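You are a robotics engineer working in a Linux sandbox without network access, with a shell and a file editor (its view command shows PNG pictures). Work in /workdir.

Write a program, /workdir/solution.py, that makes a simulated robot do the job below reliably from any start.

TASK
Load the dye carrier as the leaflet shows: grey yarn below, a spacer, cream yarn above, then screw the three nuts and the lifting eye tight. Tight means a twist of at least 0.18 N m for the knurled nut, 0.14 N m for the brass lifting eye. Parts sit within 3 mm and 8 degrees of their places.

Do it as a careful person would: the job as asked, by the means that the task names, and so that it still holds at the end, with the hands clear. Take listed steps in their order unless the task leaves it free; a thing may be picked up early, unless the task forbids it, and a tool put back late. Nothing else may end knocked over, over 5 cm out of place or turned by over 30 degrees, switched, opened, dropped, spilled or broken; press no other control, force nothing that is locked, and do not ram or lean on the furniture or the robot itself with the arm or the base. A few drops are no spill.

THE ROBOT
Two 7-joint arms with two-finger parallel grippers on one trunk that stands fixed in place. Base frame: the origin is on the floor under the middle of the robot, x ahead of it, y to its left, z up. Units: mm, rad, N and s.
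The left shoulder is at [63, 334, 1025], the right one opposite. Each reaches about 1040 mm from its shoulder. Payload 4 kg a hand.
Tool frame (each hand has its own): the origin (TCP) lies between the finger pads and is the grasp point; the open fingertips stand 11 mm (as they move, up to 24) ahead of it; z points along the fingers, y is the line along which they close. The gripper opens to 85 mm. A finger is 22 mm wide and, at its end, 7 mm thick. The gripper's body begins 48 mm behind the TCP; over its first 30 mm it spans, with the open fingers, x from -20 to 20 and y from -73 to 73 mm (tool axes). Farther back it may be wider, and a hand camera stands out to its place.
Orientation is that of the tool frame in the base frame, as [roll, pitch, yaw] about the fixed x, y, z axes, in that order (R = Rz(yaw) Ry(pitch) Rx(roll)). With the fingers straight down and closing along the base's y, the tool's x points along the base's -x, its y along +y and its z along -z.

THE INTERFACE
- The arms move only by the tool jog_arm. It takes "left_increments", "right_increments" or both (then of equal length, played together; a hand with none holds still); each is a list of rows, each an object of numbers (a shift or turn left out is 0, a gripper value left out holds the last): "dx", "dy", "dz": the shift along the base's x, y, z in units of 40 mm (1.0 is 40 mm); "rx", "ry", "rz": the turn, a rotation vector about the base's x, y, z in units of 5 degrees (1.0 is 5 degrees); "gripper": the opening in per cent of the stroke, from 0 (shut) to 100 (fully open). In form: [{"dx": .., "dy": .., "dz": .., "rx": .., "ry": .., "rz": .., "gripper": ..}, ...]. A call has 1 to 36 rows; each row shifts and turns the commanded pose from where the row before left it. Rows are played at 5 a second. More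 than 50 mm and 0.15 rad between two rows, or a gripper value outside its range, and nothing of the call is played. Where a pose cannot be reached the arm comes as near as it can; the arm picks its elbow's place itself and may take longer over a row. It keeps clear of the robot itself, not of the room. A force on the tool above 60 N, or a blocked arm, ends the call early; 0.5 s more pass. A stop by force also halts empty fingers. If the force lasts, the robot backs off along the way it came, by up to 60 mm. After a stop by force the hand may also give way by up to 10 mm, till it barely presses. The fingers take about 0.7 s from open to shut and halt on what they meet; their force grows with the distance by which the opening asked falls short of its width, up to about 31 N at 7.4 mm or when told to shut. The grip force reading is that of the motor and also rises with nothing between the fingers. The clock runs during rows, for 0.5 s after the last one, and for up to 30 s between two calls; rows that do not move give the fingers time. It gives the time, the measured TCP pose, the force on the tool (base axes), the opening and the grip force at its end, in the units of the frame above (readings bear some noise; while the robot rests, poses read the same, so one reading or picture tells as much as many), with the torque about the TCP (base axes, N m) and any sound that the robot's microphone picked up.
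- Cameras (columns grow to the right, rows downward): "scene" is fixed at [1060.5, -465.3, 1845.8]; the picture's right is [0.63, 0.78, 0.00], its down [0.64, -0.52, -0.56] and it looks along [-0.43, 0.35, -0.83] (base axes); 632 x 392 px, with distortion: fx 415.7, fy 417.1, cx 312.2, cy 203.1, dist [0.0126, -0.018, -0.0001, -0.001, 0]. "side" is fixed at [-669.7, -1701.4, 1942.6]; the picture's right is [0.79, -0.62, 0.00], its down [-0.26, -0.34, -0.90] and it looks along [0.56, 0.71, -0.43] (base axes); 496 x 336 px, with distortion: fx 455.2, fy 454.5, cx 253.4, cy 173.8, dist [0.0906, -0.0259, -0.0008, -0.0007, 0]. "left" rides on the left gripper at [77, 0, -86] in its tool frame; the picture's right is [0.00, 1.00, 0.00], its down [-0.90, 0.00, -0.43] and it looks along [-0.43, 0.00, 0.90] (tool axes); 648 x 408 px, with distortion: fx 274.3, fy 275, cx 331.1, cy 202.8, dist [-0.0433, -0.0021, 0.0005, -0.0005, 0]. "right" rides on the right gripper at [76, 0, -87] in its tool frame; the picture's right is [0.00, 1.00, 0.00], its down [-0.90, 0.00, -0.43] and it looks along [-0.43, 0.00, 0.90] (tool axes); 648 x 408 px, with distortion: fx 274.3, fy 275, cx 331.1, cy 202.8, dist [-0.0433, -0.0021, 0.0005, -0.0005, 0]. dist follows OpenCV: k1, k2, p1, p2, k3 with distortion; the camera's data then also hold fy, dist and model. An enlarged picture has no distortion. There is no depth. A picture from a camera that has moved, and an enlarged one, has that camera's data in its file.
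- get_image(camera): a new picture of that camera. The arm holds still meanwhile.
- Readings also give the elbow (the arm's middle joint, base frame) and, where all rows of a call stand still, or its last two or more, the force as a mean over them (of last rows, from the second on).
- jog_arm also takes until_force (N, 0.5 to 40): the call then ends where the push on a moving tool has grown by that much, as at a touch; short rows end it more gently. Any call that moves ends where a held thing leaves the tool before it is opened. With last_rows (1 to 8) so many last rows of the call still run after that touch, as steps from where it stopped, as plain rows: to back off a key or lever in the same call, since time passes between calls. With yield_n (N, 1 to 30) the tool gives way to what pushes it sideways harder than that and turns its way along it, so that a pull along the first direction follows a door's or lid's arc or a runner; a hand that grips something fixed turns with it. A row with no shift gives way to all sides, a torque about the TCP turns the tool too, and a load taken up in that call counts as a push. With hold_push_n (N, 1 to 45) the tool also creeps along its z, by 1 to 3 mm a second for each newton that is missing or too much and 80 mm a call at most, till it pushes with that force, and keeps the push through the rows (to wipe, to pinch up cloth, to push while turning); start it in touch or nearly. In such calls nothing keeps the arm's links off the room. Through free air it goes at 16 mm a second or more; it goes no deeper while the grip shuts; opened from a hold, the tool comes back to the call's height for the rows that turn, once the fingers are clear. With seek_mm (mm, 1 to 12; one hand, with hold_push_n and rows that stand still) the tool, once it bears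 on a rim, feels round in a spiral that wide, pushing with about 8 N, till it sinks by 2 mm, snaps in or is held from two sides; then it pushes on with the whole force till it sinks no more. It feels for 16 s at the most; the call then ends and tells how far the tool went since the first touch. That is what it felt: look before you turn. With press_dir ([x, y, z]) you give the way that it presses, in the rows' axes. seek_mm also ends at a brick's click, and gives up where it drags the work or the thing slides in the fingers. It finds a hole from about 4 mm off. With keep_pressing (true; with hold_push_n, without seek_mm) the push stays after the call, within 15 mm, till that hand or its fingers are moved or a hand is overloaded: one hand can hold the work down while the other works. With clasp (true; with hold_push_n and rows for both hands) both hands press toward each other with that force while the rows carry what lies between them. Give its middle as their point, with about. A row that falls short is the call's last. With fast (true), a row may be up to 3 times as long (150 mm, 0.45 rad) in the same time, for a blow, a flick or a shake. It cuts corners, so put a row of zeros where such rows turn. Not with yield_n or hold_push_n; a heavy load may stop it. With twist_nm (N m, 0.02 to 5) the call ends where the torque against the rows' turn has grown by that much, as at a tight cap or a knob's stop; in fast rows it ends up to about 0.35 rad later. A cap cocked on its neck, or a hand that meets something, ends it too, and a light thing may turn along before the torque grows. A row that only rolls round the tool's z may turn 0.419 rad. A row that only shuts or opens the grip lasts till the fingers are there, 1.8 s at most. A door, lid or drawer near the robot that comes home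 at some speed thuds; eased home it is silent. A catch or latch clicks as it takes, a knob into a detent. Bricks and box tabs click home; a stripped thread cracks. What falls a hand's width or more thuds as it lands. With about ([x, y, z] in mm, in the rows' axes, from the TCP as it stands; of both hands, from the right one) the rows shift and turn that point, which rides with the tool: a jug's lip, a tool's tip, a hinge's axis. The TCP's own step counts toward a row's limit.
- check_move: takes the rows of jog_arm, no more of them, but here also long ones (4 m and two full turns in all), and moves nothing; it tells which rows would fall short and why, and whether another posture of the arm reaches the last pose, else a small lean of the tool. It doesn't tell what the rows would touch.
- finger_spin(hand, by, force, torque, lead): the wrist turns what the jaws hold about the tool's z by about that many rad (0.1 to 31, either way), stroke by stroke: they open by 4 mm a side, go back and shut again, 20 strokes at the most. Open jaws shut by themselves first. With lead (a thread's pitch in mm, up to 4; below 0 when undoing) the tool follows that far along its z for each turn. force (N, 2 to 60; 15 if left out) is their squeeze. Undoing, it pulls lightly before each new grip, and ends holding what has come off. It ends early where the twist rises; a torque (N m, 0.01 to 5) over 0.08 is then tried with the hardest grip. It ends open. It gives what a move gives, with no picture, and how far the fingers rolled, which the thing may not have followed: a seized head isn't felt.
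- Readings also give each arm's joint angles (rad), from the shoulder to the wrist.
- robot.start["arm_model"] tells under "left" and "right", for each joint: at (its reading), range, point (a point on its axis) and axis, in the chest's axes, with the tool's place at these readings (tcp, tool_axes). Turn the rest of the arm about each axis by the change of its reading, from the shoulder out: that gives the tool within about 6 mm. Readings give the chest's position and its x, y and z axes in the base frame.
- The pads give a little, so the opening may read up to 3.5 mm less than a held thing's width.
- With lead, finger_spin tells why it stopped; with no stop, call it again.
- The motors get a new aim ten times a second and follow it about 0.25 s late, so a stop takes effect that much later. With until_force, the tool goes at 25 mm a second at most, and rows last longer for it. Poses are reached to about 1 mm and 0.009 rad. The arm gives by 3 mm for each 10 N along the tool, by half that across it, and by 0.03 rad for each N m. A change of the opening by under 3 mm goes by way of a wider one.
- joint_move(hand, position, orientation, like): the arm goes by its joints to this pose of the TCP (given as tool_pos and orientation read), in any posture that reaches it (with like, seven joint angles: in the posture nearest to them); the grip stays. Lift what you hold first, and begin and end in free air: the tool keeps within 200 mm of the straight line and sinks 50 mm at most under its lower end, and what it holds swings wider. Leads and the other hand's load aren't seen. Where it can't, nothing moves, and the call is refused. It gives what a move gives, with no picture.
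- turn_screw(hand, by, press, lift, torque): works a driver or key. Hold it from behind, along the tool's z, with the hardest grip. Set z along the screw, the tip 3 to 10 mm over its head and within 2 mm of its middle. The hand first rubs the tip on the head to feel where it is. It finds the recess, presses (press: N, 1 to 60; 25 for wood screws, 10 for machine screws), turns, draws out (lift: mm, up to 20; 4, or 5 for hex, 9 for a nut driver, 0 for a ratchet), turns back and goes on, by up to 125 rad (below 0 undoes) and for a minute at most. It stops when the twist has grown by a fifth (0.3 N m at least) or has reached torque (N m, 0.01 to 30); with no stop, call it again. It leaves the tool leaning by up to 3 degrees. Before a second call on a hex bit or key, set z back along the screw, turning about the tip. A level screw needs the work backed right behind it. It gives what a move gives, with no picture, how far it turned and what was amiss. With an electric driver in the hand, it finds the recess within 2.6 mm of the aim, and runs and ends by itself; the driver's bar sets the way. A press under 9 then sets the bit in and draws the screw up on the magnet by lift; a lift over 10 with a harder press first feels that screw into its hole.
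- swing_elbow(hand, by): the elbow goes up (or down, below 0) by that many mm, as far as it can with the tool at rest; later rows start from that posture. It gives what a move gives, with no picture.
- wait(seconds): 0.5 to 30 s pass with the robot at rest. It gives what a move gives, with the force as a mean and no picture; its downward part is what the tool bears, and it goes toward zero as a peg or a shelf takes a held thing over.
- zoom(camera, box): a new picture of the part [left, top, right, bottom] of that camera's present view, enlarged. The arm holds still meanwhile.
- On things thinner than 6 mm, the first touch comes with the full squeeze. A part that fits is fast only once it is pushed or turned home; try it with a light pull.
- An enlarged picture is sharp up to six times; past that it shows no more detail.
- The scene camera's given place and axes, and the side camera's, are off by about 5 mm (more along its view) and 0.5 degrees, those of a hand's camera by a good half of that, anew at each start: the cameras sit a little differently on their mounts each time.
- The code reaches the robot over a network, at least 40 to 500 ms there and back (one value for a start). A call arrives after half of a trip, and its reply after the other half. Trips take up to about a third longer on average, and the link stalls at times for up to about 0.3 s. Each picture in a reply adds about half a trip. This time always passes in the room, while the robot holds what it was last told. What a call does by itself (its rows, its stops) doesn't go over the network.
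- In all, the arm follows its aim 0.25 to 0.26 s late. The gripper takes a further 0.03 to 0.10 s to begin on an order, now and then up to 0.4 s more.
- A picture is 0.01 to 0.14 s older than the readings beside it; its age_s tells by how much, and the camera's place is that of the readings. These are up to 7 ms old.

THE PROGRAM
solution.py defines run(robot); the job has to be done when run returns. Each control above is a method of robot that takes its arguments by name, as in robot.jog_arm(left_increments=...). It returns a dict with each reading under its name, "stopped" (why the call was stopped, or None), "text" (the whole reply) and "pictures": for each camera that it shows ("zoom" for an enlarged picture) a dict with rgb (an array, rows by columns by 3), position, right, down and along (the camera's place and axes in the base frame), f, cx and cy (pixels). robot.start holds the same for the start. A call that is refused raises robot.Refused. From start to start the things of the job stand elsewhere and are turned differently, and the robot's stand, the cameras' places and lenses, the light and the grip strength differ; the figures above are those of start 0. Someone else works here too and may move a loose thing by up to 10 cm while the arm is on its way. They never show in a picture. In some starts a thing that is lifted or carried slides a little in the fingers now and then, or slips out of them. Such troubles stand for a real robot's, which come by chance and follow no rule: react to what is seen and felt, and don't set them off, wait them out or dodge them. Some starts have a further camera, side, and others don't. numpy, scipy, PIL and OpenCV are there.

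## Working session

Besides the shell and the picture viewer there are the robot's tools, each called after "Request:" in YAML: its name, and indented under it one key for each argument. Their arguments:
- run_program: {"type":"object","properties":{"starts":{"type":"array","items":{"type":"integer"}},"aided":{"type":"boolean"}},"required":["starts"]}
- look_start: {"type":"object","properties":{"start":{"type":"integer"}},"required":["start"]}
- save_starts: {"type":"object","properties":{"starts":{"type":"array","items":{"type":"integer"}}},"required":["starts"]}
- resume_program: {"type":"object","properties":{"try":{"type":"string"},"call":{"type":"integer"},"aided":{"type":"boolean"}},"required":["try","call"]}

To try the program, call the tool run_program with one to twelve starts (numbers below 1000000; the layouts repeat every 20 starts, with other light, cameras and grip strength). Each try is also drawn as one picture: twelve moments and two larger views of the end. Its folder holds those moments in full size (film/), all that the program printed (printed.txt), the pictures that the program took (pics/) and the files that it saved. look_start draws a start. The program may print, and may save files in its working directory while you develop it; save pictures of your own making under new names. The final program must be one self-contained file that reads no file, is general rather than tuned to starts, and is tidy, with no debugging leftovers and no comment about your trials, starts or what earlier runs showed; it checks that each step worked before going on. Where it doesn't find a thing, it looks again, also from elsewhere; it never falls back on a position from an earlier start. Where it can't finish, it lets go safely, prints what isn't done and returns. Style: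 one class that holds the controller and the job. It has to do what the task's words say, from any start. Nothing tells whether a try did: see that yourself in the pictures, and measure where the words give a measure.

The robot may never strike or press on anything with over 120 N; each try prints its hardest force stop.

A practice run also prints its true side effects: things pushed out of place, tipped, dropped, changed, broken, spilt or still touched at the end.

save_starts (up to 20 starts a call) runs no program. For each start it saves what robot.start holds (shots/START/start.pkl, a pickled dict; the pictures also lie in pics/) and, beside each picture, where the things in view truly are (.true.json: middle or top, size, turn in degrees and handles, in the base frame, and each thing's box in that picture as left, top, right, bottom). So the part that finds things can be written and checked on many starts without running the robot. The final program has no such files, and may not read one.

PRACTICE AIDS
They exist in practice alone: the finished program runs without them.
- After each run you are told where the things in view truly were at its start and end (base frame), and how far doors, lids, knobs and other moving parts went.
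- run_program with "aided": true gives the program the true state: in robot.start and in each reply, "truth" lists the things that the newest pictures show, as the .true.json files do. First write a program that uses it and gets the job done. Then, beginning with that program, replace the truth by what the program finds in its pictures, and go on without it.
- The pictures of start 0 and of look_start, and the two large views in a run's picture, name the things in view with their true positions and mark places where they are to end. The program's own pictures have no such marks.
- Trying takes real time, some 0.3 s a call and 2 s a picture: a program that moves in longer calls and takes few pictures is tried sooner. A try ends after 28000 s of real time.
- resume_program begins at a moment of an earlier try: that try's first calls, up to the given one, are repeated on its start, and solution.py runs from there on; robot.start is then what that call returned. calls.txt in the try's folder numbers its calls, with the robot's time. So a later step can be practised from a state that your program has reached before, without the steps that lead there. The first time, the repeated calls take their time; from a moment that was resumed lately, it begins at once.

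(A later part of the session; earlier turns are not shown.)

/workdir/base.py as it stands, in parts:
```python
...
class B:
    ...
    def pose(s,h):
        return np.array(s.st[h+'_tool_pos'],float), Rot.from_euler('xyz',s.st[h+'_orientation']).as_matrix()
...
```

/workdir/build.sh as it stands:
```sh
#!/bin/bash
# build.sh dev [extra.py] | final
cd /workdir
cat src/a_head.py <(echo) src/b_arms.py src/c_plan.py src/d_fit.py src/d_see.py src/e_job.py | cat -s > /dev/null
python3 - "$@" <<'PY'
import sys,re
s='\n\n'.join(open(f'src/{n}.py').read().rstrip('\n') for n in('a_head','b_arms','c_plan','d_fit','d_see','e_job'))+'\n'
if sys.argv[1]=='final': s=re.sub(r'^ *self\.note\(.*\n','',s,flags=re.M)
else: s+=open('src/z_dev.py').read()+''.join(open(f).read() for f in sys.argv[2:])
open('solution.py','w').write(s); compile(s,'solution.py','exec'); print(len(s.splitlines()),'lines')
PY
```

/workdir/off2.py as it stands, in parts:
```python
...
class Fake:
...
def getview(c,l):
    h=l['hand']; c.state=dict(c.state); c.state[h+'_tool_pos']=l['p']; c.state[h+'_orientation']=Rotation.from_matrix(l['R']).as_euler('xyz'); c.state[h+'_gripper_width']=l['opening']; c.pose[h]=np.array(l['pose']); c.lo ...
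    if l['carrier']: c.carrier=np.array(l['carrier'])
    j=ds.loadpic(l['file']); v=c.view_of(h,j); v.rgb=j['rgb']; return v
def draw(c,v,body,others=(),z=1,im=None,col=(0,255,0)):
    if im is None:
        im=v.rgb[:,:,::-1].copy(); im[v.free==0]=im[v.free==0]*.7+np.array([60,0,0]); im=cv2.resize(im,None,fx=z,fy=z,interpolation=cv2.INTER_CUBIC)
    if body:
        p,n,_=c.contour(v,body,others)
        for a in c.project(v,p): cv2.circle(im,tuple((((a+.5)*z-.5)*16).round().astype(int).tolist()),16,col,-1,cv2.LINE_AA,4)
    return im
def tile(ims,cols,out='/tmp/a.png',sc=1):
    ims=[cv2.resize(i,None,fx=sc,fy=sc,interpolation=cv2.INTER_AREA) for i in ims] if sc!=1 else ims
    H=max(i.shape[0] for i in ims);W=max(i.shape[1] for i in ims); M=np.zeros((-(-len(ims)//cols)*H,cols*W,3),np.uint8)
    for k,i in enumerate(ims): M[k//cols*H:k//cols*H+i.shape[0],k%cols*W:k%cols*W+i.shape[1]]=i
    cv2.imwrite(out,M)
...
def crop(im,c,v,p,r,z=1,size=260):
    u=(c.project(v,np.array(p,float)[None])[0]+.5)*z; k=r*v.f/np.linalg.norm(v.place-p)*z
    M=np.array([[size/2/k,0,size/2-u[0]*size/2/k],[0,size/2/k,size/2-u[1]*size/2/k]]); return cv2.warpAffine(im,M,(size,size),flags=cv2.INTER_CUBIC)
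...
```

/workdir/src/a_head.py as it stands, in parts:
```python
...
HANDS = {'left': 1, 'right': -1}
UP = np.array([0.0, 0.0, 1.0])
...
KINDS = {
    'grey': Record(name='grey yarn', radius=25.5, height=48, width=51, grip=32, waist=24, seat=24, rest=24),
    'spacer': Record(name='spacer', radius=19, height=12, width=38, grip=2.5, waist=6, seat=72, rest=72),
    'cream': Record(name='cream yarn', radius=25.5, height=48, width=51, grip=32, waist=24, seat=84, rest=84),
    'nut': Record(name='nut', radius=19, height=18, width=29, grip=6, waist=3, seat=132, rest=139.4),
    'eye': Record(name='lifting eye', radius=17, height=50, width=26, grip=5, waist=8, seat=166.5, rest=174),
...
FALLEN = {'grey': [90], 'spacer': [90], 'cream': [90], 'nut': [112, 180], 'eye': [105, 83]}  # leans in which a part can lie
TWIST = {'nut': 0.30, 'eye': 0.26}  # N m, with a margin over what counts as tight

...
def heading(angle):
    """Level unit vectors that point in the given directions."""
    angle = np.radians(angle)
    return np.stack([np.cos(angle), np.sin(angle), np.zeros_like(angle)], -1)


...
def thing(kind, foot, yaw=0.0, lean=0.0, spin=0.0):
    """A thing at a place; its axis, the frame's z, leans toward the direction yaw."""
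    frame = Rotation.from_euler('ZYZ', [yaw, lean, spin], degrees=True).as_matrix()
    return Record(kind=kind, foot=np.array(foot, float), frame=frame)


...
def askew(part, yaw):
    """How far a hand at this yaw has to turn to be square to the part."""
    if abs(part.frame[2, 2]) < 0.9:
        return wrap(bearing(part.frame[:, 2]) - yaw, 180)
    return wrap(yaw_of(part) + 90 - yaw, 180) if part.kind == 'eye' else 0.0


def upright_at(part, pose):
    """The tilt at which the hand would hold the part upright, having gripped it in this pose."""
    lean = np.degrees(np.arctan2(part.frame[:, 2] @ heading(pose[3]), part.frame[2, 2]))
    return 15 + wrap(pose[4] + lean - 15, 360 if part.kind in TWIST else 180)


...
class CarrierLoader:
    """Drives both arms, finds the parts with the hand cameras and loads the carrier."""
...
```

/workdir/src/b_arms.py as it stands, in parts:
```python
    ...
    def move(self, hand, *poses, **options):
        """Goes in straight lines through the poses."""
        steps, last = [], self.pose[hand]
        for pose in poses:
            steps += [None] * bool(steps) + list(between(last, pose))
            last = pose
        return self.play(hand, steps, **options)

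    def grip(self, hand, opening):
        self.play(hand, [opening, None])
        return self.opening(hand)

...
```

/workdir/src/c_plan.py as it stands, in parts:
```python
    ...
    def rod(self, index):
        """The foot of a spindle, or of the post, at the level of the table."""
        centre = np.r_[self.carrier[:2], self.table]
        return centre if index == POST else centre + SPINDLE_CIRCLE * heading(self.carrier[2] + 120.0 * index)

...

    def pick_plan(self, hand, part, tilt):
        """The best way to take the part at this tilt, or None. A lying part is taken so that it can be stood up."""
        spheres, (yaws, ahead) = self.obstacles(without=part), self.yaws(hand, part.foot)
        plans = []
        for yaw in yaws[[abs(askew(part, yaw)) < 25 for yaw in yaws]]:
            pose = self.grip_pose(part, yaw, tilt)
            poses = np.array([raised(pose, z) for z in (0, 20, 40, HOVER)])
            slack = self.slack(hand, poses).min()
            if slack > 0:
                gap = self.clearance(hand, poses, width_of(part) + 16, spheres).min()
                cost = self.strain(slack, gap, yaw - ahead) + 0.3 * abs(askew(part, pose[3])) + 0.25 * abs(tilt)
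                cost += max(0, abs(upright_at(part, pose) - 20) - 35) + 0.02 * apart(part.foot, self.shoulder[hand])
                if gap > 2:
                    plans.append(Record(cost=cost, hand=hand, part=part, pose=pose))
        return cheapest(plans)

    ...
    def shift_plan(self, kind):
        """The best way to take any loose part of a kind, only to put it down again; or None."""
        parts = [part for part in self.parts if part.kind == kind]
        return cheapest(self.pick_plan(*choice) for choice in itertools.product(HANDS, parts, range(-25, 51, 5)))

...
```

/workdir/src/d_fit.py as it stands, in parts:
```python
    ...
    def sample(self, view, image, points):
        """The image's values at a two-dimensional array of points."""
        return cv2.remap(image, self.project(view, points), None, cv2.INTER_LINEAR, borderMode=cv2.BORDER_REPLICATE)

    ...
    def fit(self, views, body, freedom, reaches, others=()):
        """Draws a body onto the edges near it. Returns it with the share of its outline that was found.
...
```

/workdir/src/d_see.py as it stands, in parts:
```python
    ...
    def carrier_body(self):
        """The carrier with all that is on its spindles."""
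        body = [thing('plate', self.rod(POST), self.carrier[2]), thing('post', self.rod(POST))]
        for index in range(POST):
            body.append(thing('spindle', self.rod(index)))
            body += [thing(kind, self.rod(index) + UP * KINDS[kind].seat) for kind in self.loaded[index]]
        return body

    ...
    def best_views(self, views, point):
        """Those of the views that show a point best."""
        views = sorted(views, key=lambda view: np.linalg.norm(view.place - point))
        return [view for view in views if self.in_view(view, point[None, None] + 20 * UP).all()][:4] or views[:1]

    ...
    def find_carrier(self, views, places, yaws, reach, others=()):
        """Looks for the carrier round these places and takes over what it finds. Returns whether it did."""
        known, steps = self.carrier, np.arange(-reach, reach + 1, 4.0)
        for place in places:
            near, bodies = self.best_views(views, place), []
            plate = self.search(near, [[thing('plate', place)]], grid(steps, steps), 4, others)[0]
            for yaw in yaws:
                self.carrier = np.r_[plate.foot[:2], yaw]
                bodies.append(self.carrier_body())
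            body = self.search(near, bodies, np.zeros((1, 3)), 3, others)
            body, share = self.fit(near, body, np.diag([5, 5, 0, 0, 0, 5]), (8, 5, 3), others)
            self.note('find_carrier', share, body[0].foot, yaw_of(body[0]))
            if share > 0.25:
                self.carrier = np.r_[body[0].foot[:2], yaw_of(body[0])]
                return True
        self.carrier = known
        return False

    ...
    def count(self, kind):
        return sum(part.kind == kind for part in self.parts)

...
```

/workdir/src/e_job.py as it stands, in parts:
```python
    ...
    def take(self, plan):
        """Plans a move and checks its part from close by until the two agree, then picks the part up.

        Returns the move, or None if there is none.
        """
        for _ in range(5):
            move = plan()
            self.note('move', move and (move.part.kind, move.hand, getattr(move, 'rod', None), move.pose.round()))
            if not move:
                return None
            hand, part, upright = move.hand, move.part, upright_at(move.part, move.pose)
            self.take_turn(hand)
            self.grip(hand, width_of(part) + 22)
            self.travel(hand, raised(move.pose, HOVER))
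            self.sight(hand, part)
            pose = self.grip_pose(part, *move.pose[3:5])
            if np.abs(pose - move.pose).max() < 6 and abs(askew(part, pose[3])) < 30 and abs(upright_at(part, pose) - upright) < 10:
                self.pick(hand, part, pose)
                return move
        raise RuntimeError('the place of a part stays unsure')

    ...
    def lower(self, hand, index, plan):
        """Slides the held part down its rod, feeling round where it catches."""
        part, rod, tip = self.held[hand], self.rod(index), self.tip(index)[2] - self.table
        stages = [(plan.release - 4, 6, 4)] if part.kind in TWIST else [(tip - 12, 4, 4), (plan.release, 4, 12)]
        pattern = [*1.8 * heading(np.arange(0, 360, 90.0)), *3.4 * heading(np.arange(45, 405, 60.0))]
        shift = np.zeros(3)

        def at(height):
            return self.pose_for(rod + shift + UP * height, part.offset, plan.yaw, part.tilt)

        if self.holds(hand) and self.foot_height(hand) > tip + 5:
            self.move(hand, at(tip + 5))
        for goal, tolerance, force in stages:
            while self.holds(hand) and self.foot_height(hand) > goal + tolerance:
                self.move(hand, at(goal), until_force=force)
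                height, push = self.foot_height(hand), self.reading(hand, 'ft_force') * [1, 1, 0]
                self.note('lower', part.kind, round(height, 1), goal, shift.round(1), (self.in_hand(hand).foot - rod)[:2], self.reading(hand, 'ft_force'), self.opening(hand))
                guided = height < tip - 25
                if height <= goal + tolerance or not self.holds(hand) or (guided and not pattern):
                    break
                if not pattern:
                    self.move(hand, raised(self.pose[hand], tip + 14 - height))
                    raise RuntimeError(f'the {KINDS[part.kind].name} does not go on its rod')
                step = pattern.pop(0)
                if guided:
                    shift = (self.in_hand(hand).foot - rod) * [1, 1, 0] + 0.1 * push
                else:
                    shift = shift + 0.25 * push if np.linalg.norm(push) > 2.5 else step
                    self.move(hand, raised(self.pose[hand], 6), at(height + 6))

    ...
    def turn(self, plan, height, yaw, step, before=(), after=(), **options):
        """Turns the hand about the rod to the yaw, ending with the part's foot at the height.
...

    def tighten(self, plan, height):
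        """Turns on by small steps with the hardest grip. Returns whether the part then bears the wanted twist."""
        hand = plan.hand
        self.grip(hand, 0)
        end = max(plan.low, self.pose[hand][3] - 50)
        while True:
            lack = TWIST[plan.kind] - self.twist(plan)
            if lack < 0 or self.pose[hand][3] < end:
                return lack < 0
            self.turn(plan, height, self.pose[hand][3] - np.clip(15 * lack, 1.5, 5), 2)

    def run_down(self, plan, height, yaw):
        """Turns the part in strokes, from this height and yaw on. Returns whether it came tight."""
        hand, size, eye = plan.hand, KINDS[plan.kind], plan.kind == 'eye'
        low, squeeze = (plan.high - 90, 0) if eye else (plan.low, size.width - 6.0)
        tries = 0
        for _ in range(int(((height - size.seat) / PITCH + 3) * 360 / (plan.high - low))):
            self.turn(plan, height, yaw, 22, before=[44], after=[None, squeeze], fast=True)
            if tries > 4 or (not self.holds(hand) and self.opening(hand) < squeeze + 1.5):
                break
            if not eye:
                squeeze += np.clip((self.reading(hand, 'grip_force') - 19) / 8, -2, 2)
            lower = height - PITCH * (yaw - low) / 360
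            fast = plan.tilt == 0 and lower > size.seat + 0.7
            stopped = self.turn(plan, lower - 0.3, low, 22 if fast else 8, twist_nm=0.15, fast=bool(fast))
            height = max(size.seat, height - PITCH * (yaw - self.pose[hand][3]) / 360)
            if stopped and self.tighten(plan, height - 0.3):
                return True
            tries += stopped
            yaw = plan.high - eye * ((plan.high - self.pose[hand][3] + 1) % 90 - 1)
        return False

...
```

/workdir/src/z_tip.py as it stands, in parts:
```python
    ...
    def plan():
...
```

Request:
run_program:
  starts: [44,48,49,50]
  aided: true

```text
start 44: the program ran to its end; ended at 654 s after 386 calls; force stops 0; side effects: none; picture: runs/017_start44/film.png
truly, at the start (base frame, mm): grey yarn package middle [559.0, 8.0, 874.0], turned -49.0 degrees; cream yarn package middle [477.0, -85.0, 874.0], turned 89.0 degrees; orange spacer middle [481.0, 106.0, 856.0], turned 4.0 degrees; grey yarn package middle [659.0, -20.0, 874.0], turned 31.0 degrees; cream yarn package middle [643.0, -470.0, 874.0], turned 3.0 degrees; orange spacer middle [473.0, 0.0, 856.0], turned -51.0 degrees; grey yarn package middle [686.0, 139.0, 874.0], turned 179.0 degrees; cream yarn package middle [541.0, -535.0, 874.0], turned 144.0 degrees; orange spacer middle [611.0, 137.0, 856.0], turned -157.0 degrees; knurled nut middle [511.0, -430.0, 859.0], turned -111.0 degrees; knurled nut middle [783.0, -219.0, 859.0], turned -72.0 degrees; knurled nut middle [541.0, -323.0, 859.0], turned -84.0 degrees; brass lifting eye middle [575.0, -445.0, 875.0], turned 90.0 degrees; dye carrier middle [610.0, -170.0, 939.0], turned -90.0 degrees
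truly, at the end (base frame, mm): grey yarn package middle [575.0, -221.0, 898.0], turned -50.0 degrees; cream yarn package middle [574.0, -222.0, 958.0], turned 70.0 degrees; orange spacer middle [481.0, 106.0, 856.0], turned 4.0 degrees; grey yarn package middle [659.0, -20.0, 874.0], turned 31.0 degrees; cream yarn package middle [643.0, -470.0, 874.0], turned 3.0 degrees; orange spacer middle [574.0, -221.0, 928.0], turned -94.0 degrees; grey yarn package middle [686.0, 139.0, 874.0], turned 179.0 degrees; cream yarn package middle [541.0, -535.0, 874.0], turned 144.0 degrees; orange spacer middle [611.0, 137.0, 856.0], turned -157.0 degrees; knurled nut middle [574.0, -221.0, 991.0], turned -127.0 degrees; knurled nut middle [783.0, -219.0, 859.0], turned -72.0 degrees; knurled nut middle [541.0, -323.0, 859.0], turned -84.0 degrees; brass lifting eye middle [602.0, -180.0, 1041.0], turned 176.0 degrees; dye carrier middle [602.0, -180.0, 939.0], turned -94.0 degrees; navy yarn ball middle [806.0, -24.0, 873.0], turned -173.0 degrees; leaflet middle [554.0, 438.0, 983.0], turned -90.0 degrees
truly, parts that move: yarn scale tare button slides from 0 (shut) to 2 (open) mm: -0 at the start, -0 to -0 on the way, -0 at the end

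start 48: the program crashed; ended at 531 s after 282 calls; force stops 0; side effects: none; picture: runs/017_start48/film.png
truly, at the start (base frame, mm): grey yarn package middle [549.0, 111.0, 874.0], turned 124.0 degrees; cream yarn package middle [585.0, -361.0, 874.0], turned -121.0 degrees; orange spacer middle [442.0, 17.0, 856.0], turned -14.0 degrees; grey yarn package middle [463.0, 150.0, 874.0], turned 35.0 degrees; cream yarn package middle [595.0, -487.0, 874.0], turned 89.0 degrees; orange spacer middle [661.0, 81.0, 856.0], turned -118.0 degrees; grey yarn package middle [723.0, 261.0, 874.0], turned -174.0 degrees; cream yarn package middle [449.0, -376.0, 874.0], turned 171.0 degrees; orange spacer middle [678.0, 7.0, 856.0], turned -76.0 degrees; knurled nut middle [498.0, -264.0, 859.0], turned 116.0 degrees; knurled nut middle [412.0, -215.0, 859.0], turned 87.0 degrees; knurled nut middle [434.0, -48.0, 859.0], turned -10.0 degrees; brass lifting eye middle [779.0, -198.0, 875.0], turned 98.0 degrees; dye carrier middle [560.0, -120.0, 939.0], turned -90.0 degrees; leaflet middle [506.0, 481.0, 983.0], turned -87.0 degrees
truly, at the end (base frame, mm): grey yarn package middle [549.0, 111.0, 874.0], turned 124.0 degrees; cream yarn package middle [585.0, -361.0, 874.0], turned -121.0 degrees; orange spacer middle [527.0, -170.0, 928.0], turned -41.0 degrees; grey yarn package middle [527.0, -170.0, 898.0], turned 21.0 degrees; cream yarn package middle [595.0, -487.0, 874.0], turned 89.0 degrees; orange spacer middle [661.0, 81.0, 856.0], turned -118.0 degrees; grey yarn package middle [723.0, 261.0, 874.0], turned -174.0 degrees; cream yarn package middle [527.0, -170.0, 958.0], turned -165.0 degrees; orange spacer middle [678.0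, 7.0, 856.0], turned -76.0 degrees; knurled nut middle [498.0, -264.0, 859.0], turned 116.0 degrees; knurled nut middle [528.0, -170.0, 991.0], turned 107.0 degrees; knurled nut middle [434.0, -48.0, 859.0], turned -10.0 degrees; brass lifting eye middle [868.0, -223.0, 875.0], turned 98.0 degrees; leaflet middle [506.0, 481.0, 983.0], turned -87.0 degrees; dye carrier middle [553.0, -127.0, 939.0], turned -91.0 degrees
truly, parts that move: yarn scale tare button slides from 0 (shut) to 2 (open) mm: -0 at the start, -0 to -0 on the way, -0 at the end
the lifting eye is not where it was seen
Traceback (most recent call last):
  File "solution.py", line 1414, in run
    m = job.take(lambda: job.load_plan(kind, [rod])); job.put_on(m.hand, rod)
                                                                 ^^^^^^
AttributeError: 'NoneType' object has no attribute 'hand'

start 49: the program crashed; ended at 43 s after 25 calls; force stops 0; side effects: none; picture: runs/017_start49/film.png
truly, at the start (base frame, mm): grey yarn package middle [521.0, 14.0, 874.0], turned 175.0 degrees; cream yarn package middle [484.0, -474.0, 874.0], turned -102.0 degrees; orange spacer middle [771.0, -134.0, 856.0], turned 59.0 degrees; grey yarn package middle [607.0, 64.0, 874.0], turned 85.0 degrees; cream yarn package middle [753.0, -241.0, 874.0], turned -20.0 degrees; orange spacer middle [489.0, 92.0, 856.0], turned -12.0 degrees; grey yarn package middle [691.0, 191.0, 874.0], turned -178.0 degrees; cream yarn package middle [635.0, -448.0, 874.0], turned -18.0 degrees; orange spacer middle [587.0, 190.0, 856.0], turned -54.0 degrees; knurled nut middle [641.0, -559.0, 859.0], turned -33.0 degrees; knurled nut middle [625.0, -274.0, 859.0], turned -23.0 degrees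; knurled nut middle [488.0, -317.0, 859.0], turned -68.0 degrees; brass lifting eye middle [494.0, -202.0, 875.0], turned 5.0 degrees; leaflet middle [533.0, 449.0, 983.0], turned -90.0 degrees; dye carrier middle [610.0, -120.0, 939.0], turned -90.0 degrees; navy yarn ball middle [806.0, 26.0, 873.0], turned -173.0 degrees
truly, at the end (base frame, mm): grey yarn package middle [521.0, 14.0, 874.0], turned 175.0 degrees; cream yarn package middle [484.0, -474.0, 874.0], turned -102.0 degrees; orange spacer middle [771.0, -134.0, 856.0], turned 59.0 degrees; grey yarn package middle [607.0, 64.0, 874.0], turned 85.0 degrees; cream yarn package middle [753.0, -241.0, 874.0], turned -20.0 degrees; orange spacer middle [489.0, 92.0, 856.0], turned -12.0 degrees; grey yarn package middle [691.0, 191.0, 874.0], turned -178.0 degrees; cream yarn package middle [635.0, -448.0, 874.0], turned -18.0 degrees; orange spacer middle [587.0, 190.0, 856.0], turned -54.0 degrees; knurled nut middle [641.0, -559.0, 859.0], turned -33.0 degrees; knurled nut middle [625.0, -274.0, 859.0], turned -23.0 degrees; knurled nut middle [488.0, -317.0, 859.0], turned -68.0 degrees; brass lifting eye middle [494.0, -202.0, 875.0], turned 5.0 degrees; leaflet middle [533.0, 449.0, 983.0], turned -90.0 degrees; dye carrier middle [610.0, -120.0, 939.0], turned -90.0 degrees
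truly, parts that move: yarn scale tare button slides from 0 (shut) to 2 (open) mm: -0 at the start, -0 to -0 on the way, -0 at the end
Traceback (most recent call last):
  File "solution.py", line 1409, in run
    job.empty('left'); job.empty('right'); job.look_round()
                                           ~~~~~~~~~~~~~~^^
  File "solution.py", line 952, in look_round
    views = self.survey(self.random.uniform((-60, -70), (10, 70)) * bool(self.wood))
  File "solution.py", line 947, in survey
    raise RuntimeError('the carrier was not found')
RuntimeError: the carrier was not found

start 50: the program ran to its end; ended at 628 s after 384 calls; force stops 0; side effects: none; picture: runs/017_start50/film.png
truly, at the start (base frame, mm): grey yarn package middle [622.0, 206.0, 874.0], turned 41.0 degrees; cream yarn package middle [610.0, -273.0, 874.0], turned 1.0 degrees; orange spacer middle [481.0, 49.0, 856.0], turned -80.0 degrees; grey yarn package middle [477.0, -27.0, 874.0], turned -75.0 degrees; cream yarn package middle [745.0, -164.0, 874.0], turned 94.0 degrees; orange spacer middle [555.0, 64.0, 856.0], turned -16.0 degrees; grey yarn package middle [642.0, 106.0, 874.0], turned 100.0 degrees; cream yarn package middle [531.0, -207.0, 874.0], turned -116.0 degrees; orange spacer middle [465.0, 205.0, 856.0], turned -103.0 degrees; knurled nut middle [712.0, 70.0, 859.0], turned -68.0 degrees; knurled nut middle [573.0, -385.0, 859.0], turned -28.0 degrees; knurled nut middle [484.0, -335.0, 859.0], turned 149.0 degrees; brass lifting eye middle [668.0, -435.0, 875.0], turned 89.0 degrees; dye carrier middle [610.0, -70.0, 939.0], turned -90.0 degrees
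truly, at the end (base frame, mm): grey yarn package middle [622.0, 206.0, 874.0], turned 41.0 degrees; cream yarn package middle [610.0, -273.0, 874.0], turned 1.0 degrees; orange spacer middle [574.0, -118.0, 928.0], turned -106.0 degrees; grey yarn package middle [575.0, -118.0, 898.0], turned -88.0 degrees; cream yarn package middle [745.0, -164.0, 874.0], turned 94.0 degrees; orange spacer middle [555.0, 64.0, 856.0], turned -16.0 degrees; grey yarn package middle [642.0, 106.0, 874.0], turned 100.0 degrees; cream yarn package middle [575.0, -118.0, 958.0], turned -116.0 degrees; orange spacer middle [465.0, 205.0, 856.0], turned -103.0 degrees; knurled nut middle [712.0, 70.0, 859.0], turned -68.0 degrees; knurled nut middle [573.0, -385.0, 859.0], turned -28.0 degrees; knurled nut middle [574.0, -118.0, 991.0], turned 156.0 degrees; brass lifting eye middle [602.0, -77.0, 1041.0], turned -158.0 degrees; dye carrier middle [602.0, -77.0, 939.0], turned -93.0 degrees; navy yarn ball middle [806.0, 76.0, 873.0], turned -173.0 degrees; leaflet middle [580.0, 506.0, 983.0], turned -94.0 degrees
truly, parts that move: yarn scale tare button slides from 0 (shut) to 2 (open) mm: -0 at the start, -0 to -0 on the way, -0 at the end
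```

```bash
cd /workdir; cat runs/017_start49/log.txt | cut -c1-150; grep -v " turn \| found " runs/017_start50/log.txt | sed -n '/lower cream/,$p' | sed 's/array//; s/  */ /g' | cut -c1-330 | head -64
```

```text
42.3 find_carrier 0.25 [ 608.83 -119.26  850.  ] 1.45
42.3 find_carrier 0.09 [ 805.14 -390.15  850.  ] -25.61
42.3 find_carrier 0.11 [514.66 307.12 850.  ] 50.3
42.3 find_carrier 0.13 [911.53  96.69 850.  ] -60.38
42.3 find_carrier 0.08 [276.35 -40.31 850.  ] 32.71
42.3 easel 0.53 [530.17 452.6  850.  ] -0.35
154.5 lower cream 132.6 133.0 [0. 0. 0.] [-0.6 0.21] [ 0.8 -0.5 0. ] 49.8
157.1 lower cream 84.3 84.0 [0. 0. 0.] [-0.21 0. ] [4. 1.4 0.9] 49.8
159.4 carrier 0.47 [609.96 -70.69] -0.6
159.4 seen_on cream 2 0.52 [0.07 0.01 0.28] 0.0
159.4 move ('nut', 'right', 2, ([ 484., -334., 880., -1., 0., 0.]))
164.9 sight nut 0.61 [ 483.41 -335.66 859. ] [-0.87 -1.73 0. ] 1.0 0.0
171.7 picked 26.0 0.0
175.6 hold 0.46 0.54 0.08 0.01
175.6 carrier 0.45 [609.75 -70.7 ] -0.59
178.0 EXP contact nut [-0.11 1.5 0. ] [ 0.34 0.09 139.3 ]
179.5 EXP up [ -0.36 1.65 160.3 ]
179.5 hold 0.47 0.71 0.69 -0.13
179.5 carrier 0.46 [605.7 -72.14] -2.25
182.4 EXP contact nut [ 2.31 -0.96 0. ] [ 1.34 0.35 145.3 ]
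182.4 STOP jog_arm stopped in row 3 (right hand): it sank and bears again, or is held from two sides; the commanded pose is now the measured one
192.3 EXP seek 10 [ -5.06 -0.7 139.81] [ 0.2 -0.7 0.1] 26.0 stopped in row 3 (right hand): it sank and bears again, or is held from two sides; the commanded pose is now the measured one | time_s: 192.3 left_tool_pos: [339.7, 389.8, 1220.7] left_orientation: [-3.142, -0.176, 0.0] left_ft_force: [-1.0, -0.3, 0.0] left_mean force: 
193.1 EXP up [ -4.66 -0.22 162.89]
193.1 hold 0.5 4.38 0.4 -0.07
193.1 carrier 0.46 [603.17 -75.14] -2.26
195.4 EXP contact nut [-3.47 0.43 0. ] [ -2.65 0.16 141.62]
195.4 STOP jog_arm stopped in row 3 (right hand): it sank and bears again, or is held from two sides; the commanded pose is now the measured one
205.4 EXP seek 10 [ -7.65 -3.79 136.14] [ 0.4 -1.1 0.3] 26.0 stopped in row 3 (right hand): it sank and bears again, or is held from two sides; the commanded pose is now the measured one | time_s: 205.4 left_tool_pos: [339.8, 389.8, 1220.7] left_orientation: [-3.142, -0.176, 0.0] left_ft_force: [0.6, 0.0, 0.7] left_mean force: [
206.2 EXP up [ -7.45 -3.35 158.13]
206.2 hold 0.43 0.46 0.34 -0.05
206.2 carrier 0.44 [601.22 -77.29] -2.77
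208.7 lower nut 138.8 135.4 [0. 0. 0.] [-0.01 0.14] [-0.3 0.3 0.6] 26.0
210.6 carrier 0.39 [601.11 -77.5 ] -2.88
210.6 seen_on nut 2 0.52 [0.1 0.06 7.33] 0.0
210.6 screw namespace(cost=np.float64(27.042727272727273), kind='nut', hand='right', tilt=0, high=np.float64(112.27255264632464), low=np.float64(2.272552646324641))
215.0 carrier 0.41 [601.08 -77.51] -2.47
215.0 seen_on nut 2 0.46 [-0.03 0.14 6.11] 0.0
333.8 twist [-0.1 -0.05 -0.15]
338.1 twist [0.14 0.11 0.02]
342.3 twist [0.26 0.18 0.12]
346.2 twist [0.21 0.14 0.05]
351.1 twist [0.14 0.21 0.13]
356.2 twist [0.23 0.26 0.21]
360.1 twist [0.23 0.36 0.22]
364.0 twist [0.43 0.23 0.31]
364.0 EXP tight True
364.0 EXP true [(161.0, [574.0, -119.0, 991.0])]
368.0 twist [0.52 0.44 0.28]
368.0 EXP true [(159.0, [574.0, -119.0, 991.0])]
372.1 twist [0.31 0.39 0.28]
372.1 EXP true [(158.0, [574.0, -119.0, 991.0])]
376.1 twist [0.38 0.3 0.26]
376.1 EXP true [(158.0, [574.0, -119.0, 991.0])]
380.2 twist [0.54 0.41 0.35]
380.2 EXP true [(157.0, [574.0, -119.0, 991.0])]
384.3 twist [0.37 0.33 0.22]
384.3 EXP true [(157.0, [574.0, -119.0, 991.0])]
384.3 screwed True
387.1 carrier 0.45 [601.26 -77.01] -3.0
387.1 seen_on nut 2 0.51 [-0.01 0.07 -0.36] 0.0
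387.1 move ('eye', 'right', 3, ([ 667., -434., 879., -90., 0., 0.]))
393.2 sight eye 0.45 [ 667.19 -435.63 875. ] [ 0.51 -1.39 0. ] 1.0 -2.12
400.4 picked 26.2 0.0
405.5 hold 0.37 0.42 -0.64 0.12
405.5 carrier 0.43 [600.81 -77.25] -2.81
407.8 EXP contact eye [ 1.49 -0.13 0. ] [ 1.1 0.58 175.5 ]
408.6 EXP up [ 0.83 -0.05 190.9 ]
408.6 hold 0.33 -0.26 -0.09 0.02
408.6 carrier 0.45 [600.92 -77.28] -2.82
411.0 EXP contact eye [-1.04 2.27 0. ] [ -1.55 1.63 177.7 ]
```

```bash
cd /workdir; for s in 44 48 50; do echo == $s; python3 - $s <<'E'
import sys,re
L=open(f'runs/017_start{sys.argv[1]}/log.txt').read().splitlines(); o=''
for a,l in zip(L,L[1:]):
    if ' turn ' in l: y=l.split()[2]; op=l.split(']')[3].split()[:2]
    if ' twist ' in l: o+=f" {y}/{op[0]}:"+','.join(re.findall(r'\[(.*?)\]',l)[0].split()).replace('0.','.')
    if 'EXP true' in l: o+=' <'+re.findall(r'\((-?\d+)',l)[0]+'>' if '(' in l else ''
    if 'screwed' in l: print(o,op); o=''
    if ' lower ' in l: print('   ',re.sub(' +',' ',l)[:90])
E
done
```

```text
== 44
    113.5 lower grey 134.0 133.0 [0. 0. 0.] [0.95 0.2 ] [ 0.2 0.3 -1.1] 49.8
    118.2 lower grey 32.0 32.0 [0. 0. 0.] [-0.35 -0.28] [3.4 0.1 0.9] 49.8
    139.0 lower spacer 133.2 133.0 [0. 0. 0.] [ 0.91 -0.43] [ 0.7 -0.6 0.3] 37.3
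    141.8 lower spacer 79.4 80.0 [0. 0. 0.] [-0.28 0.25] [ 0.1 -0.8 -0.4] 37.3
    163.3 lower cream 133.1 133.0 [0. 0. 0.] [ 0.06 -0.38] [ 0.9 0.3 -0.8] 50.8
    165.9 lower cream 84.0 84.0 [0. 0. 0.] [ 0.21 -0.27] [-0.5 -0.1 1.1] 50.8
    229.4 lower nut 145.0 135.4 [0. 0. 0.] [-0.23 -1.04] [ 0.4 -0.3 0.2] 26.0
    232.2 lower nut 138.9 135.4 [1.8 0. 0. ] [1.56 0.33] [ 0.3 -0.1 0.3] 26.0
 53.1/25.7:-.04,.01,-. 48.5/25.7:.11,.1,. 45.0/25.7:.31,.13,.02 42.8/26.0:.11,.09,.2 40.3/26.0:.24,.09,.2 38.5/26.0:.33,.15,.13 37.0/26.0:.24,.25,.31 35.5/26.0:.4,.22,.36 <-120> 34.0/26.0:.32,.34,.33 <-121> 32.5/26.0:.43,.45,.29 <-122> 31.0/26.0:.38,.23,.33 <-124> 29.5/26.0:.62,.57,.36 <-125> 28.0/26.6:.47,.63,.31 <-126> ['26.6', '45.0']
    458.3 lower eye 168.9 170.0 [0. 0. 0.] [0.5 0.4] [ 1.2 1.2 -0.9] 25.7
 6.4/7.1:-.15,-.19,-.21 1.4/7.1:.28,.24,.22 -0.1/7.1:.2,.22,.23 -1.6/7.1:.27,.22,.2 -3.1/7.1:.22,.21,.2 -4.6/7.1:.46,.48,.42 <177> -6.1/7.5:.84,.86,.84 <177> -7.6/8.2:.95,.92,.91 <176> -9.1/8.4:.98,1.,.98 <176> -10.6/8.9:1.03,1.03,.97 <176> -12.1/9.5:1.1,1.08,1.06 <176> ['9.5', '44.8']
== 48
    122.4 lower grey 133.1 133.0 [0. 0. 0.] [-0.39 -0.64] [ 0. 0.8 -0.6] 50.4
    127.6 lower grey 25.8 24.0 [0. 0. 0.] [0.62 0.02] [ 3.3 -2.5 1.4] 50.4
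    163.1 lower spacer 132.4 133.0 [0. 0. 0.] [-0.15 -0.58] [-0.9 1. 0.5] 38.0
    166.1 lower spacer 79.5 80.0 [0. 0. 0.] [ 0.21 -0.38] [ 1.4 -2. 0.6] 38.0
    190.8 lower cream 132.9 133.0 [0. 0. 0.] [0.06 0.44] [-0.1 -0.4 -0.6] 51.0
    193.6 lower cream 84.1 84.0 [0. 0. 0.] [-0.14 -0.3 ] [-0.2 -0.2 -1.2] 51.0
    254.7 lower nut 145.0 135.4 [0. 0. 0.] [-0.58 -0.7 ] [ 1.4 -0.7 -0.2] 25.5
    258.0 lower nut 139.3 135.4 [1.8 0. 0. ] [2.37 0.19] [ 0.2 -0.2 -0.3] 25.5
 58.0/26.4:-.11,-.06,-.12 53.0/26.4:.24,.17,.05 50.8/26.4:.19,.13,.11 48.4/26.4:.28,.13,.09 46.4/26.4:.18,.09,.21 44.3/26.4:.31,.23,.27 42.8/26.4:.38,.14,.29 41.3/26.4:.35,.13,.17 39.8/26.4:.41,.27,.17 38.3/26.3:.31,.16,.35 36.8/26.3:.35,.23,.36 <109> 35.3/26.3:.39,.3,.34 <108> 33.8/27.1:.25,.23,.21 <108> 32.3/27.1:.32,.2,.25 <107> 30.8/27.2:.27,.22,.19 <107> 29.3/27.2:.26,.21,.13 <107> ['27.2', '30.8']
== 50
    109.7 lower grey 132.4 133.0 [0. 0. 0.] [-1.76 -0.07] [-0.5 -0.2 0. ] 51.1
    114.6 lower grey 24.3 24.0 [0. 0. 0.] [-0.3 0.28] [ 1.6 -3.3 0.7] 51.1
    133.8 lower spacer 132.5 133.0 [0. 0. 0.] [-1.78 -0.15] [ 0.3 0.7 -0.2] 37.9
    136.5 lower spacer 80.6 80.0 [0. 0. 0.] [-0.77 -0.02] [5.2 1.7 0.4] 37.9
    154.5 lower cream 132.6 133.0 [0. 0. 0.] [-0.6 0.21] [ 0.8 -0.5 0. ] 49.8
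    157.1 lower cream 84.3 84.0 [0. 0. 0.] [-0.21 0. ] [4. 1.4 0.9] 49.8
    208.7 lower nut 138.8 135.4 [0. 0. 0.] [-0.01 0.14] [-0.3 0.3 0.6] 26.0
 63.4/25.4:-.1,-.05,-.15 58.4/25.4:.14,.11,.02 55.3/25.4:.26,.18,.12 53.6/26.0:.21,.14,.05 51.1/26.0:.14,.21,.13 49.0/26.0:.23,.26,.21 47.5/26.0:.23,.36,.22 46.0/26.0:.43,.23,.31 <161> 44.5/26.0:.52,.44,.28 <159> 43.0/26.0:.31,.39,.28 <158> 41.5/26.8:.38,.3,.26 <158> 40.0/26.8:.54,.41,.35 <157> 38.5/26.7:.37,.33,.22 <157> ['26.7', '35.3']
    434.1 lower eye 169.7 170.0 [0. 0. 0.] [0.85 0.12] [-0.3 -0.1 -1.9] 26.2
 31.9/7.1:-.15,-.15,-.17 26.9/7.1:.21,.21,.2 25.4/7.1:.24,.24,.25 23.9/7.1:.22,.22,.2 22.4/7.1:.23,.27,.23 20.9/7.1:.51,.4,.4 <-158> 19.4/7.7:.76,.66,.65 <-158> 17.9/8.0:.75,.74,.7 <-158> 16.4/8.8:.81,.84,.83 <-158> 14.9/9.0:.84,.85,.85 <-158> 13.4/10.0:.87,.85,.87 <-158> ['10.0', '35.3']
```

```bash
cd /workdir; cat > t_car.py <<'E'
from off2 import *
d='runs/017_start49'
fs=sorted(f for f in glob.glob(d+'/pics/*.png') if not os.path.basename(f).startswith('000') and os.path.basename(f)[0].isdigit())
L=[json.loads(l) for l in open(d+'/pics.jsonl')]
for l,f in zip(L,fs): l['file']=f
c=CarrierLoader(Fake(49)); V=[getview(c,l) for l in L]
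for h,vs in (('left',V[:4]),('right',V[4:])):
    colours = np.vstack([view.image[:220:4, ::4].reshape(-1, 3) for view in vs])
    c.wood[h] = np.median(colours[np.abs(colours[:, 1] - np.percentile(colours[:, 1], 70)) < 0.12], axis=0)
print(c.wood); c.carrier=np.array([610,-120,0.]); W=c.best_views(V,c.rod(3))
for v in W:
    print(v.hand,c.fit([v],c.carrier_body(),np.diag([5,5,0,0,0,5]),(8,5,3))[1], c.sample(v,v.image,np.array([[[650,-60,874.],[560,-120,874]]]))-c.wood[v.hand])
tile([crop(draw(c,v,c.carrier_body(),z=2),c,v,c.rod(3)+UP*50,170,2,420) for v in W],2)
E
python3 t_car.py; grep -h find_carrier runs/01[5-7]_*/log.txt | awk '{printf "%s ",$3}'
```

```text
{'left': array([4.27, 0.32, 0.04], dtype=float32), 'right': array([4.43, 0.37, 0.03], dtype=float32)}
right 0.3112117586984483 [[[ 0.56 -0.38 -0.03]
  [ 0.63 -0.38 -0.03]]]
right 0.3603660563078249 [[[ 0.57 -0.42 -0.04]
  [ 0.55 -0.4  -0.03]]]
left 0.4815069509375658 [[[ 0.56 -0.38 -0.03]
  [ 0.43 -0.43 -0.05]]]
left 0.5119786764450014 [[[ 0.63 -0.43 -0.03]
  [ 0.42 -0.37 -0.03]]]
0.39 0.45 0.48 0.46 0.46 0.27 0.5 0.47 0.51 0.46 0.06 0.33 0.37 0.36 0.36 0.35 0.42 0.33 0.49 0.41 0.46 0.33 0.49 0.47 0.44 0.48 0.49 0.46 0.48 0.36 0.46 0.46 0.44 0.44 0.36 0.48 0.44 0.29 0.33 0.36 0.41 0.37 0.46 0.36 0.4 0.42 0.44 0.29 0.4 0.37 0.09 0.33 0.31 0.45 0.25 0.09 0.11 0.13 0.08 0.41 
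```

View /tmp/a.png

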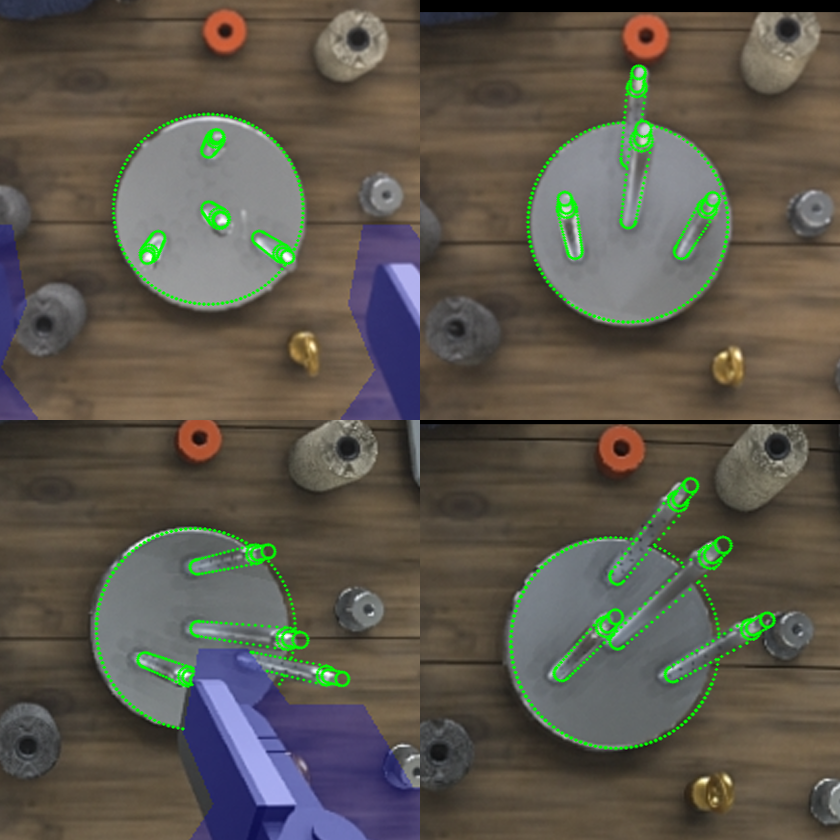

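```bash
cd /workdir; python3 - <<'E'
def sub(f,a,b):
    s=open(f).read(); assert s.count(a)==1,(f,a,s.count(a)); open(f,'w').write(s.replace(a,b))
sub('src/d_see.py',"if share > 0.25:\n                self.carrier","if share > 0.19:\n                self.carrier")
sub('src/a_head.py',"TWIST = {'nut': 0.30, 'eye': 0.26}  # N m, with a margin over what counts as tight","TWIST = {'nut': 0.18, 'eye': 0.14}  # N m that count as tight\nTWIST_MARGIN = 1.35")
f='src/e_job.py'
s=open(f).read(); a=s.index("    def tighten"); b=s.index("    def run_down")
s=s[:a]+'''    def tighten(self, plan, height):
        """Turns on by small steps with the hardest grip. Returns whether the part then bears the wanted twist."""
        hand, wanted = plan.hand, TWIST_MARGIN * TWIST[plan.kind]
        self.grip(hand, 0)
        end, twist = max(plan.low, self.pose[hand][3] - 50), self.twist(plan)
        while self.pose[hand][3] > end:
            self.turn(plan, height, self.pose[hand][3] - np.clip(20 * (wanted - twist), 1.5, 5), 2)
            before, twist = twist, self.twist(plan)
            if min(twist, (before + twist) / 2) > wanted:
                return True
        return False

'''+s[b:]
open(f,'w').write(s)
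sub(f,"""        pattern = [*1.8 * heading(np.arange(0, 360, 90.0)), *3.4 * heading(np.arange(45, 405, 60.0))]
""","""        spacing, count = (0.85, 20) if part.kind in TWIST else (1.5, 10)
        pattern = [spacing * np.sqrt(k) * heading(137.5 * k) for k in range(1, count + 1)]
""")
sub(f,"""            hand, part, upright = move.hand, move.part, upright_at(move.part, move.pose)
""","""            hand, part = move.hand, move.part
            planned = askew(part, move.pose[3]), upright_at(part, move.pose)
""")
sub(f,"""            if np.abs(pose - move.pose).max() < 6 and abs(askew(part, pose[3])) < 30 and abs(upright_at(part, pose) - upright) < 10:
""","""            if np.allclose(pose, move.pose, atol=6) and np.allclose((askew(part, pose[3]), upright_at(part, pose)), planned, atol=12):
""")
f='src/c_plan.py'
sub(f,"def pick_plan(self, hand, part, tilt):","def pick_plan(self, hand, part, tilt, most_askew=25):")
sub(f,"abs(askew(part, yaw)) < 25 for","abs(askew(part, yaw)) < most_askew for")
sub(f,"self.pick_plan(*choice) for choice in itertools.product(HANDS, parts, range(-25, 51, 5))","self.pick_plan(*choice, 50) for choice in itertools.product(HANDS, parts, range(-25, 61, 5))")
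E
cat > t_reach.py <<'E'
from off2 import *
c=CarrierLoader(Fake(0)); c.carrier=np.array([610,-120,0.])
for kind,yaws in (('grey',[0]),('spacer',[0]),('nut',[0]),('eye',[0,45,90])):
  for yaw in yaws:
    o=[]
    for x in range(780,1001,30):
        c.parts=[thing(kind,[x,-200,850],yaw)]; p=c.shift_plan(kind); o.append(f'{x}:{p and p.pose[3:5].round().astype(int).tolist()}')
    print(kind,yaw,*o)
for kind in KINDS:
    o=[]
    for x in range(260,400,30):
        c.parts=[thing(kind,[x,-150,850],20)]; p=c.shift_plan(kind); o.append(f'{x}:{p and p.pose[3:5].round().astype(int).tolist()}')
    print(kind,*o)
E
python3 t_reach.py; for s in runs/016_* ; do grep -m1 -A3 " twist " $s/log.txt | grep -m1 " turn " | sed 's/.*\] //' | awk '{printf "%s ",$2}'; done
```

```text
grey 0 780:[10, 15] 810:[10, 20] 840:[9, 25] 870:[9, 30] 900:[9, 35] 930:[9, 40] 960:[8, 45] 990:[8, 50]
spacer 0 780:[10, 15] 810:[10, 20] 840:[9, 25] 870:[9, 30] 900:[9, 35] 930:[9, 40] 960:[8, 45] 990:[8, 50]
nut 0 780:[10, 15] 810:[10, 20] 840:[9, 25] 870:[9, 30] 900:[9, 35] 930:[9, 40] 960:[8, 45] 990:[8, 50]
eye 0 780:[70, 25] 810:[70, 40] 840:[59, 40] 870:[59, 50] 900:[49, 45] 930:[49, 55] 960:[48, 60] 990:None
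eye 45 780:[-40, 20] 810:[-40, 30] 840:[-41, 40] 870:[-41, 50] 900:[-31, 45] 930:[-21, 45] 960:[-12, 50] 990:[-2, 50]
eye 90 780:[0, 15] 810:[0, 20] 840:[-1, 25] 870:[-1, 30] 900:[-1, 35] 930:[-1, 40] 960:[-2, 45] 990:[-2, 50]
grey 260:[42, 0] 290:[38, 0] 320:[35, 0] 350:[32, 0] 380:[29, 0]
spacer 260:[42, 0] 290:[38, 0] 320:[35, 0] 350:[32, 0] 380:[29, 0]
cream 260:[42, 0] 290:[38, 0] 320:[35, 0] 350:[32, 0] 380:[29, 0]
nut 260:[42, 0] 290:[38, 0] 320:[35, 0] 350:[32, 0] 380:[29, 0]
eye 260:[112, 0] 290:[108, 0] 320:[105, 0] 350:[112, 0] 380:[109, 0]
34.5 26.8 32.5 29.1 25.7 27.0 27.5 42.7 40.1 23.8 33.1 25.5 
```

```bash
cd /workdir; tail -12 runs/017_start48/log.txt | cut -c1-200; ./build.sh dev
```

```text
482.2 screwed True
486.3 carrier 0.42 [ 552.21 -126.32] -0.82
486.3 seen_on nut 2 0.55 [ 0.09 -0.16 -0.53] 0.0
486.3 move ('eye', 'right', 3, array([ 774., -189.,  881.,  -59.,   36.,    0.]))
493.5 sight eye 0.0 [ 764.19 -208.06  875.  ] [-14. -12.   0.] 1.0 -210.0
530.6 find_carrier 0.45 [ 553.09 -125.48  850.  ] -1.04
530.6 found grey [(549.0, 113.0, 1.0, 0.57), (723.0, 263.0, 1.0, 0.59)]
530.6 found spacer [(660.0, 84.0, 1.0, 0.59), (678.0, 10.0, 1.0, 0.58)]
530.6 found cream [(596.0, -485.0, 1.0, 0.52), (585.0, -359.0, 1.0, 0.52)]
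530.6 found nut [(434.0, -47.0, 1.0, 0.57), (500.0, -735.0, 1.0, 0.13), (498.0, -262.0, 1.0, 0.49), (933.0, -49.0, 1.0, 0.22)]
530.6 found eye [(866.0, -220.0, 1.0, 0.42), (875.0, -233.0, 0.1, 0.34), (707.0, -722.0, 0.1, -0.04)]
530.6 move None
1376 lines
```

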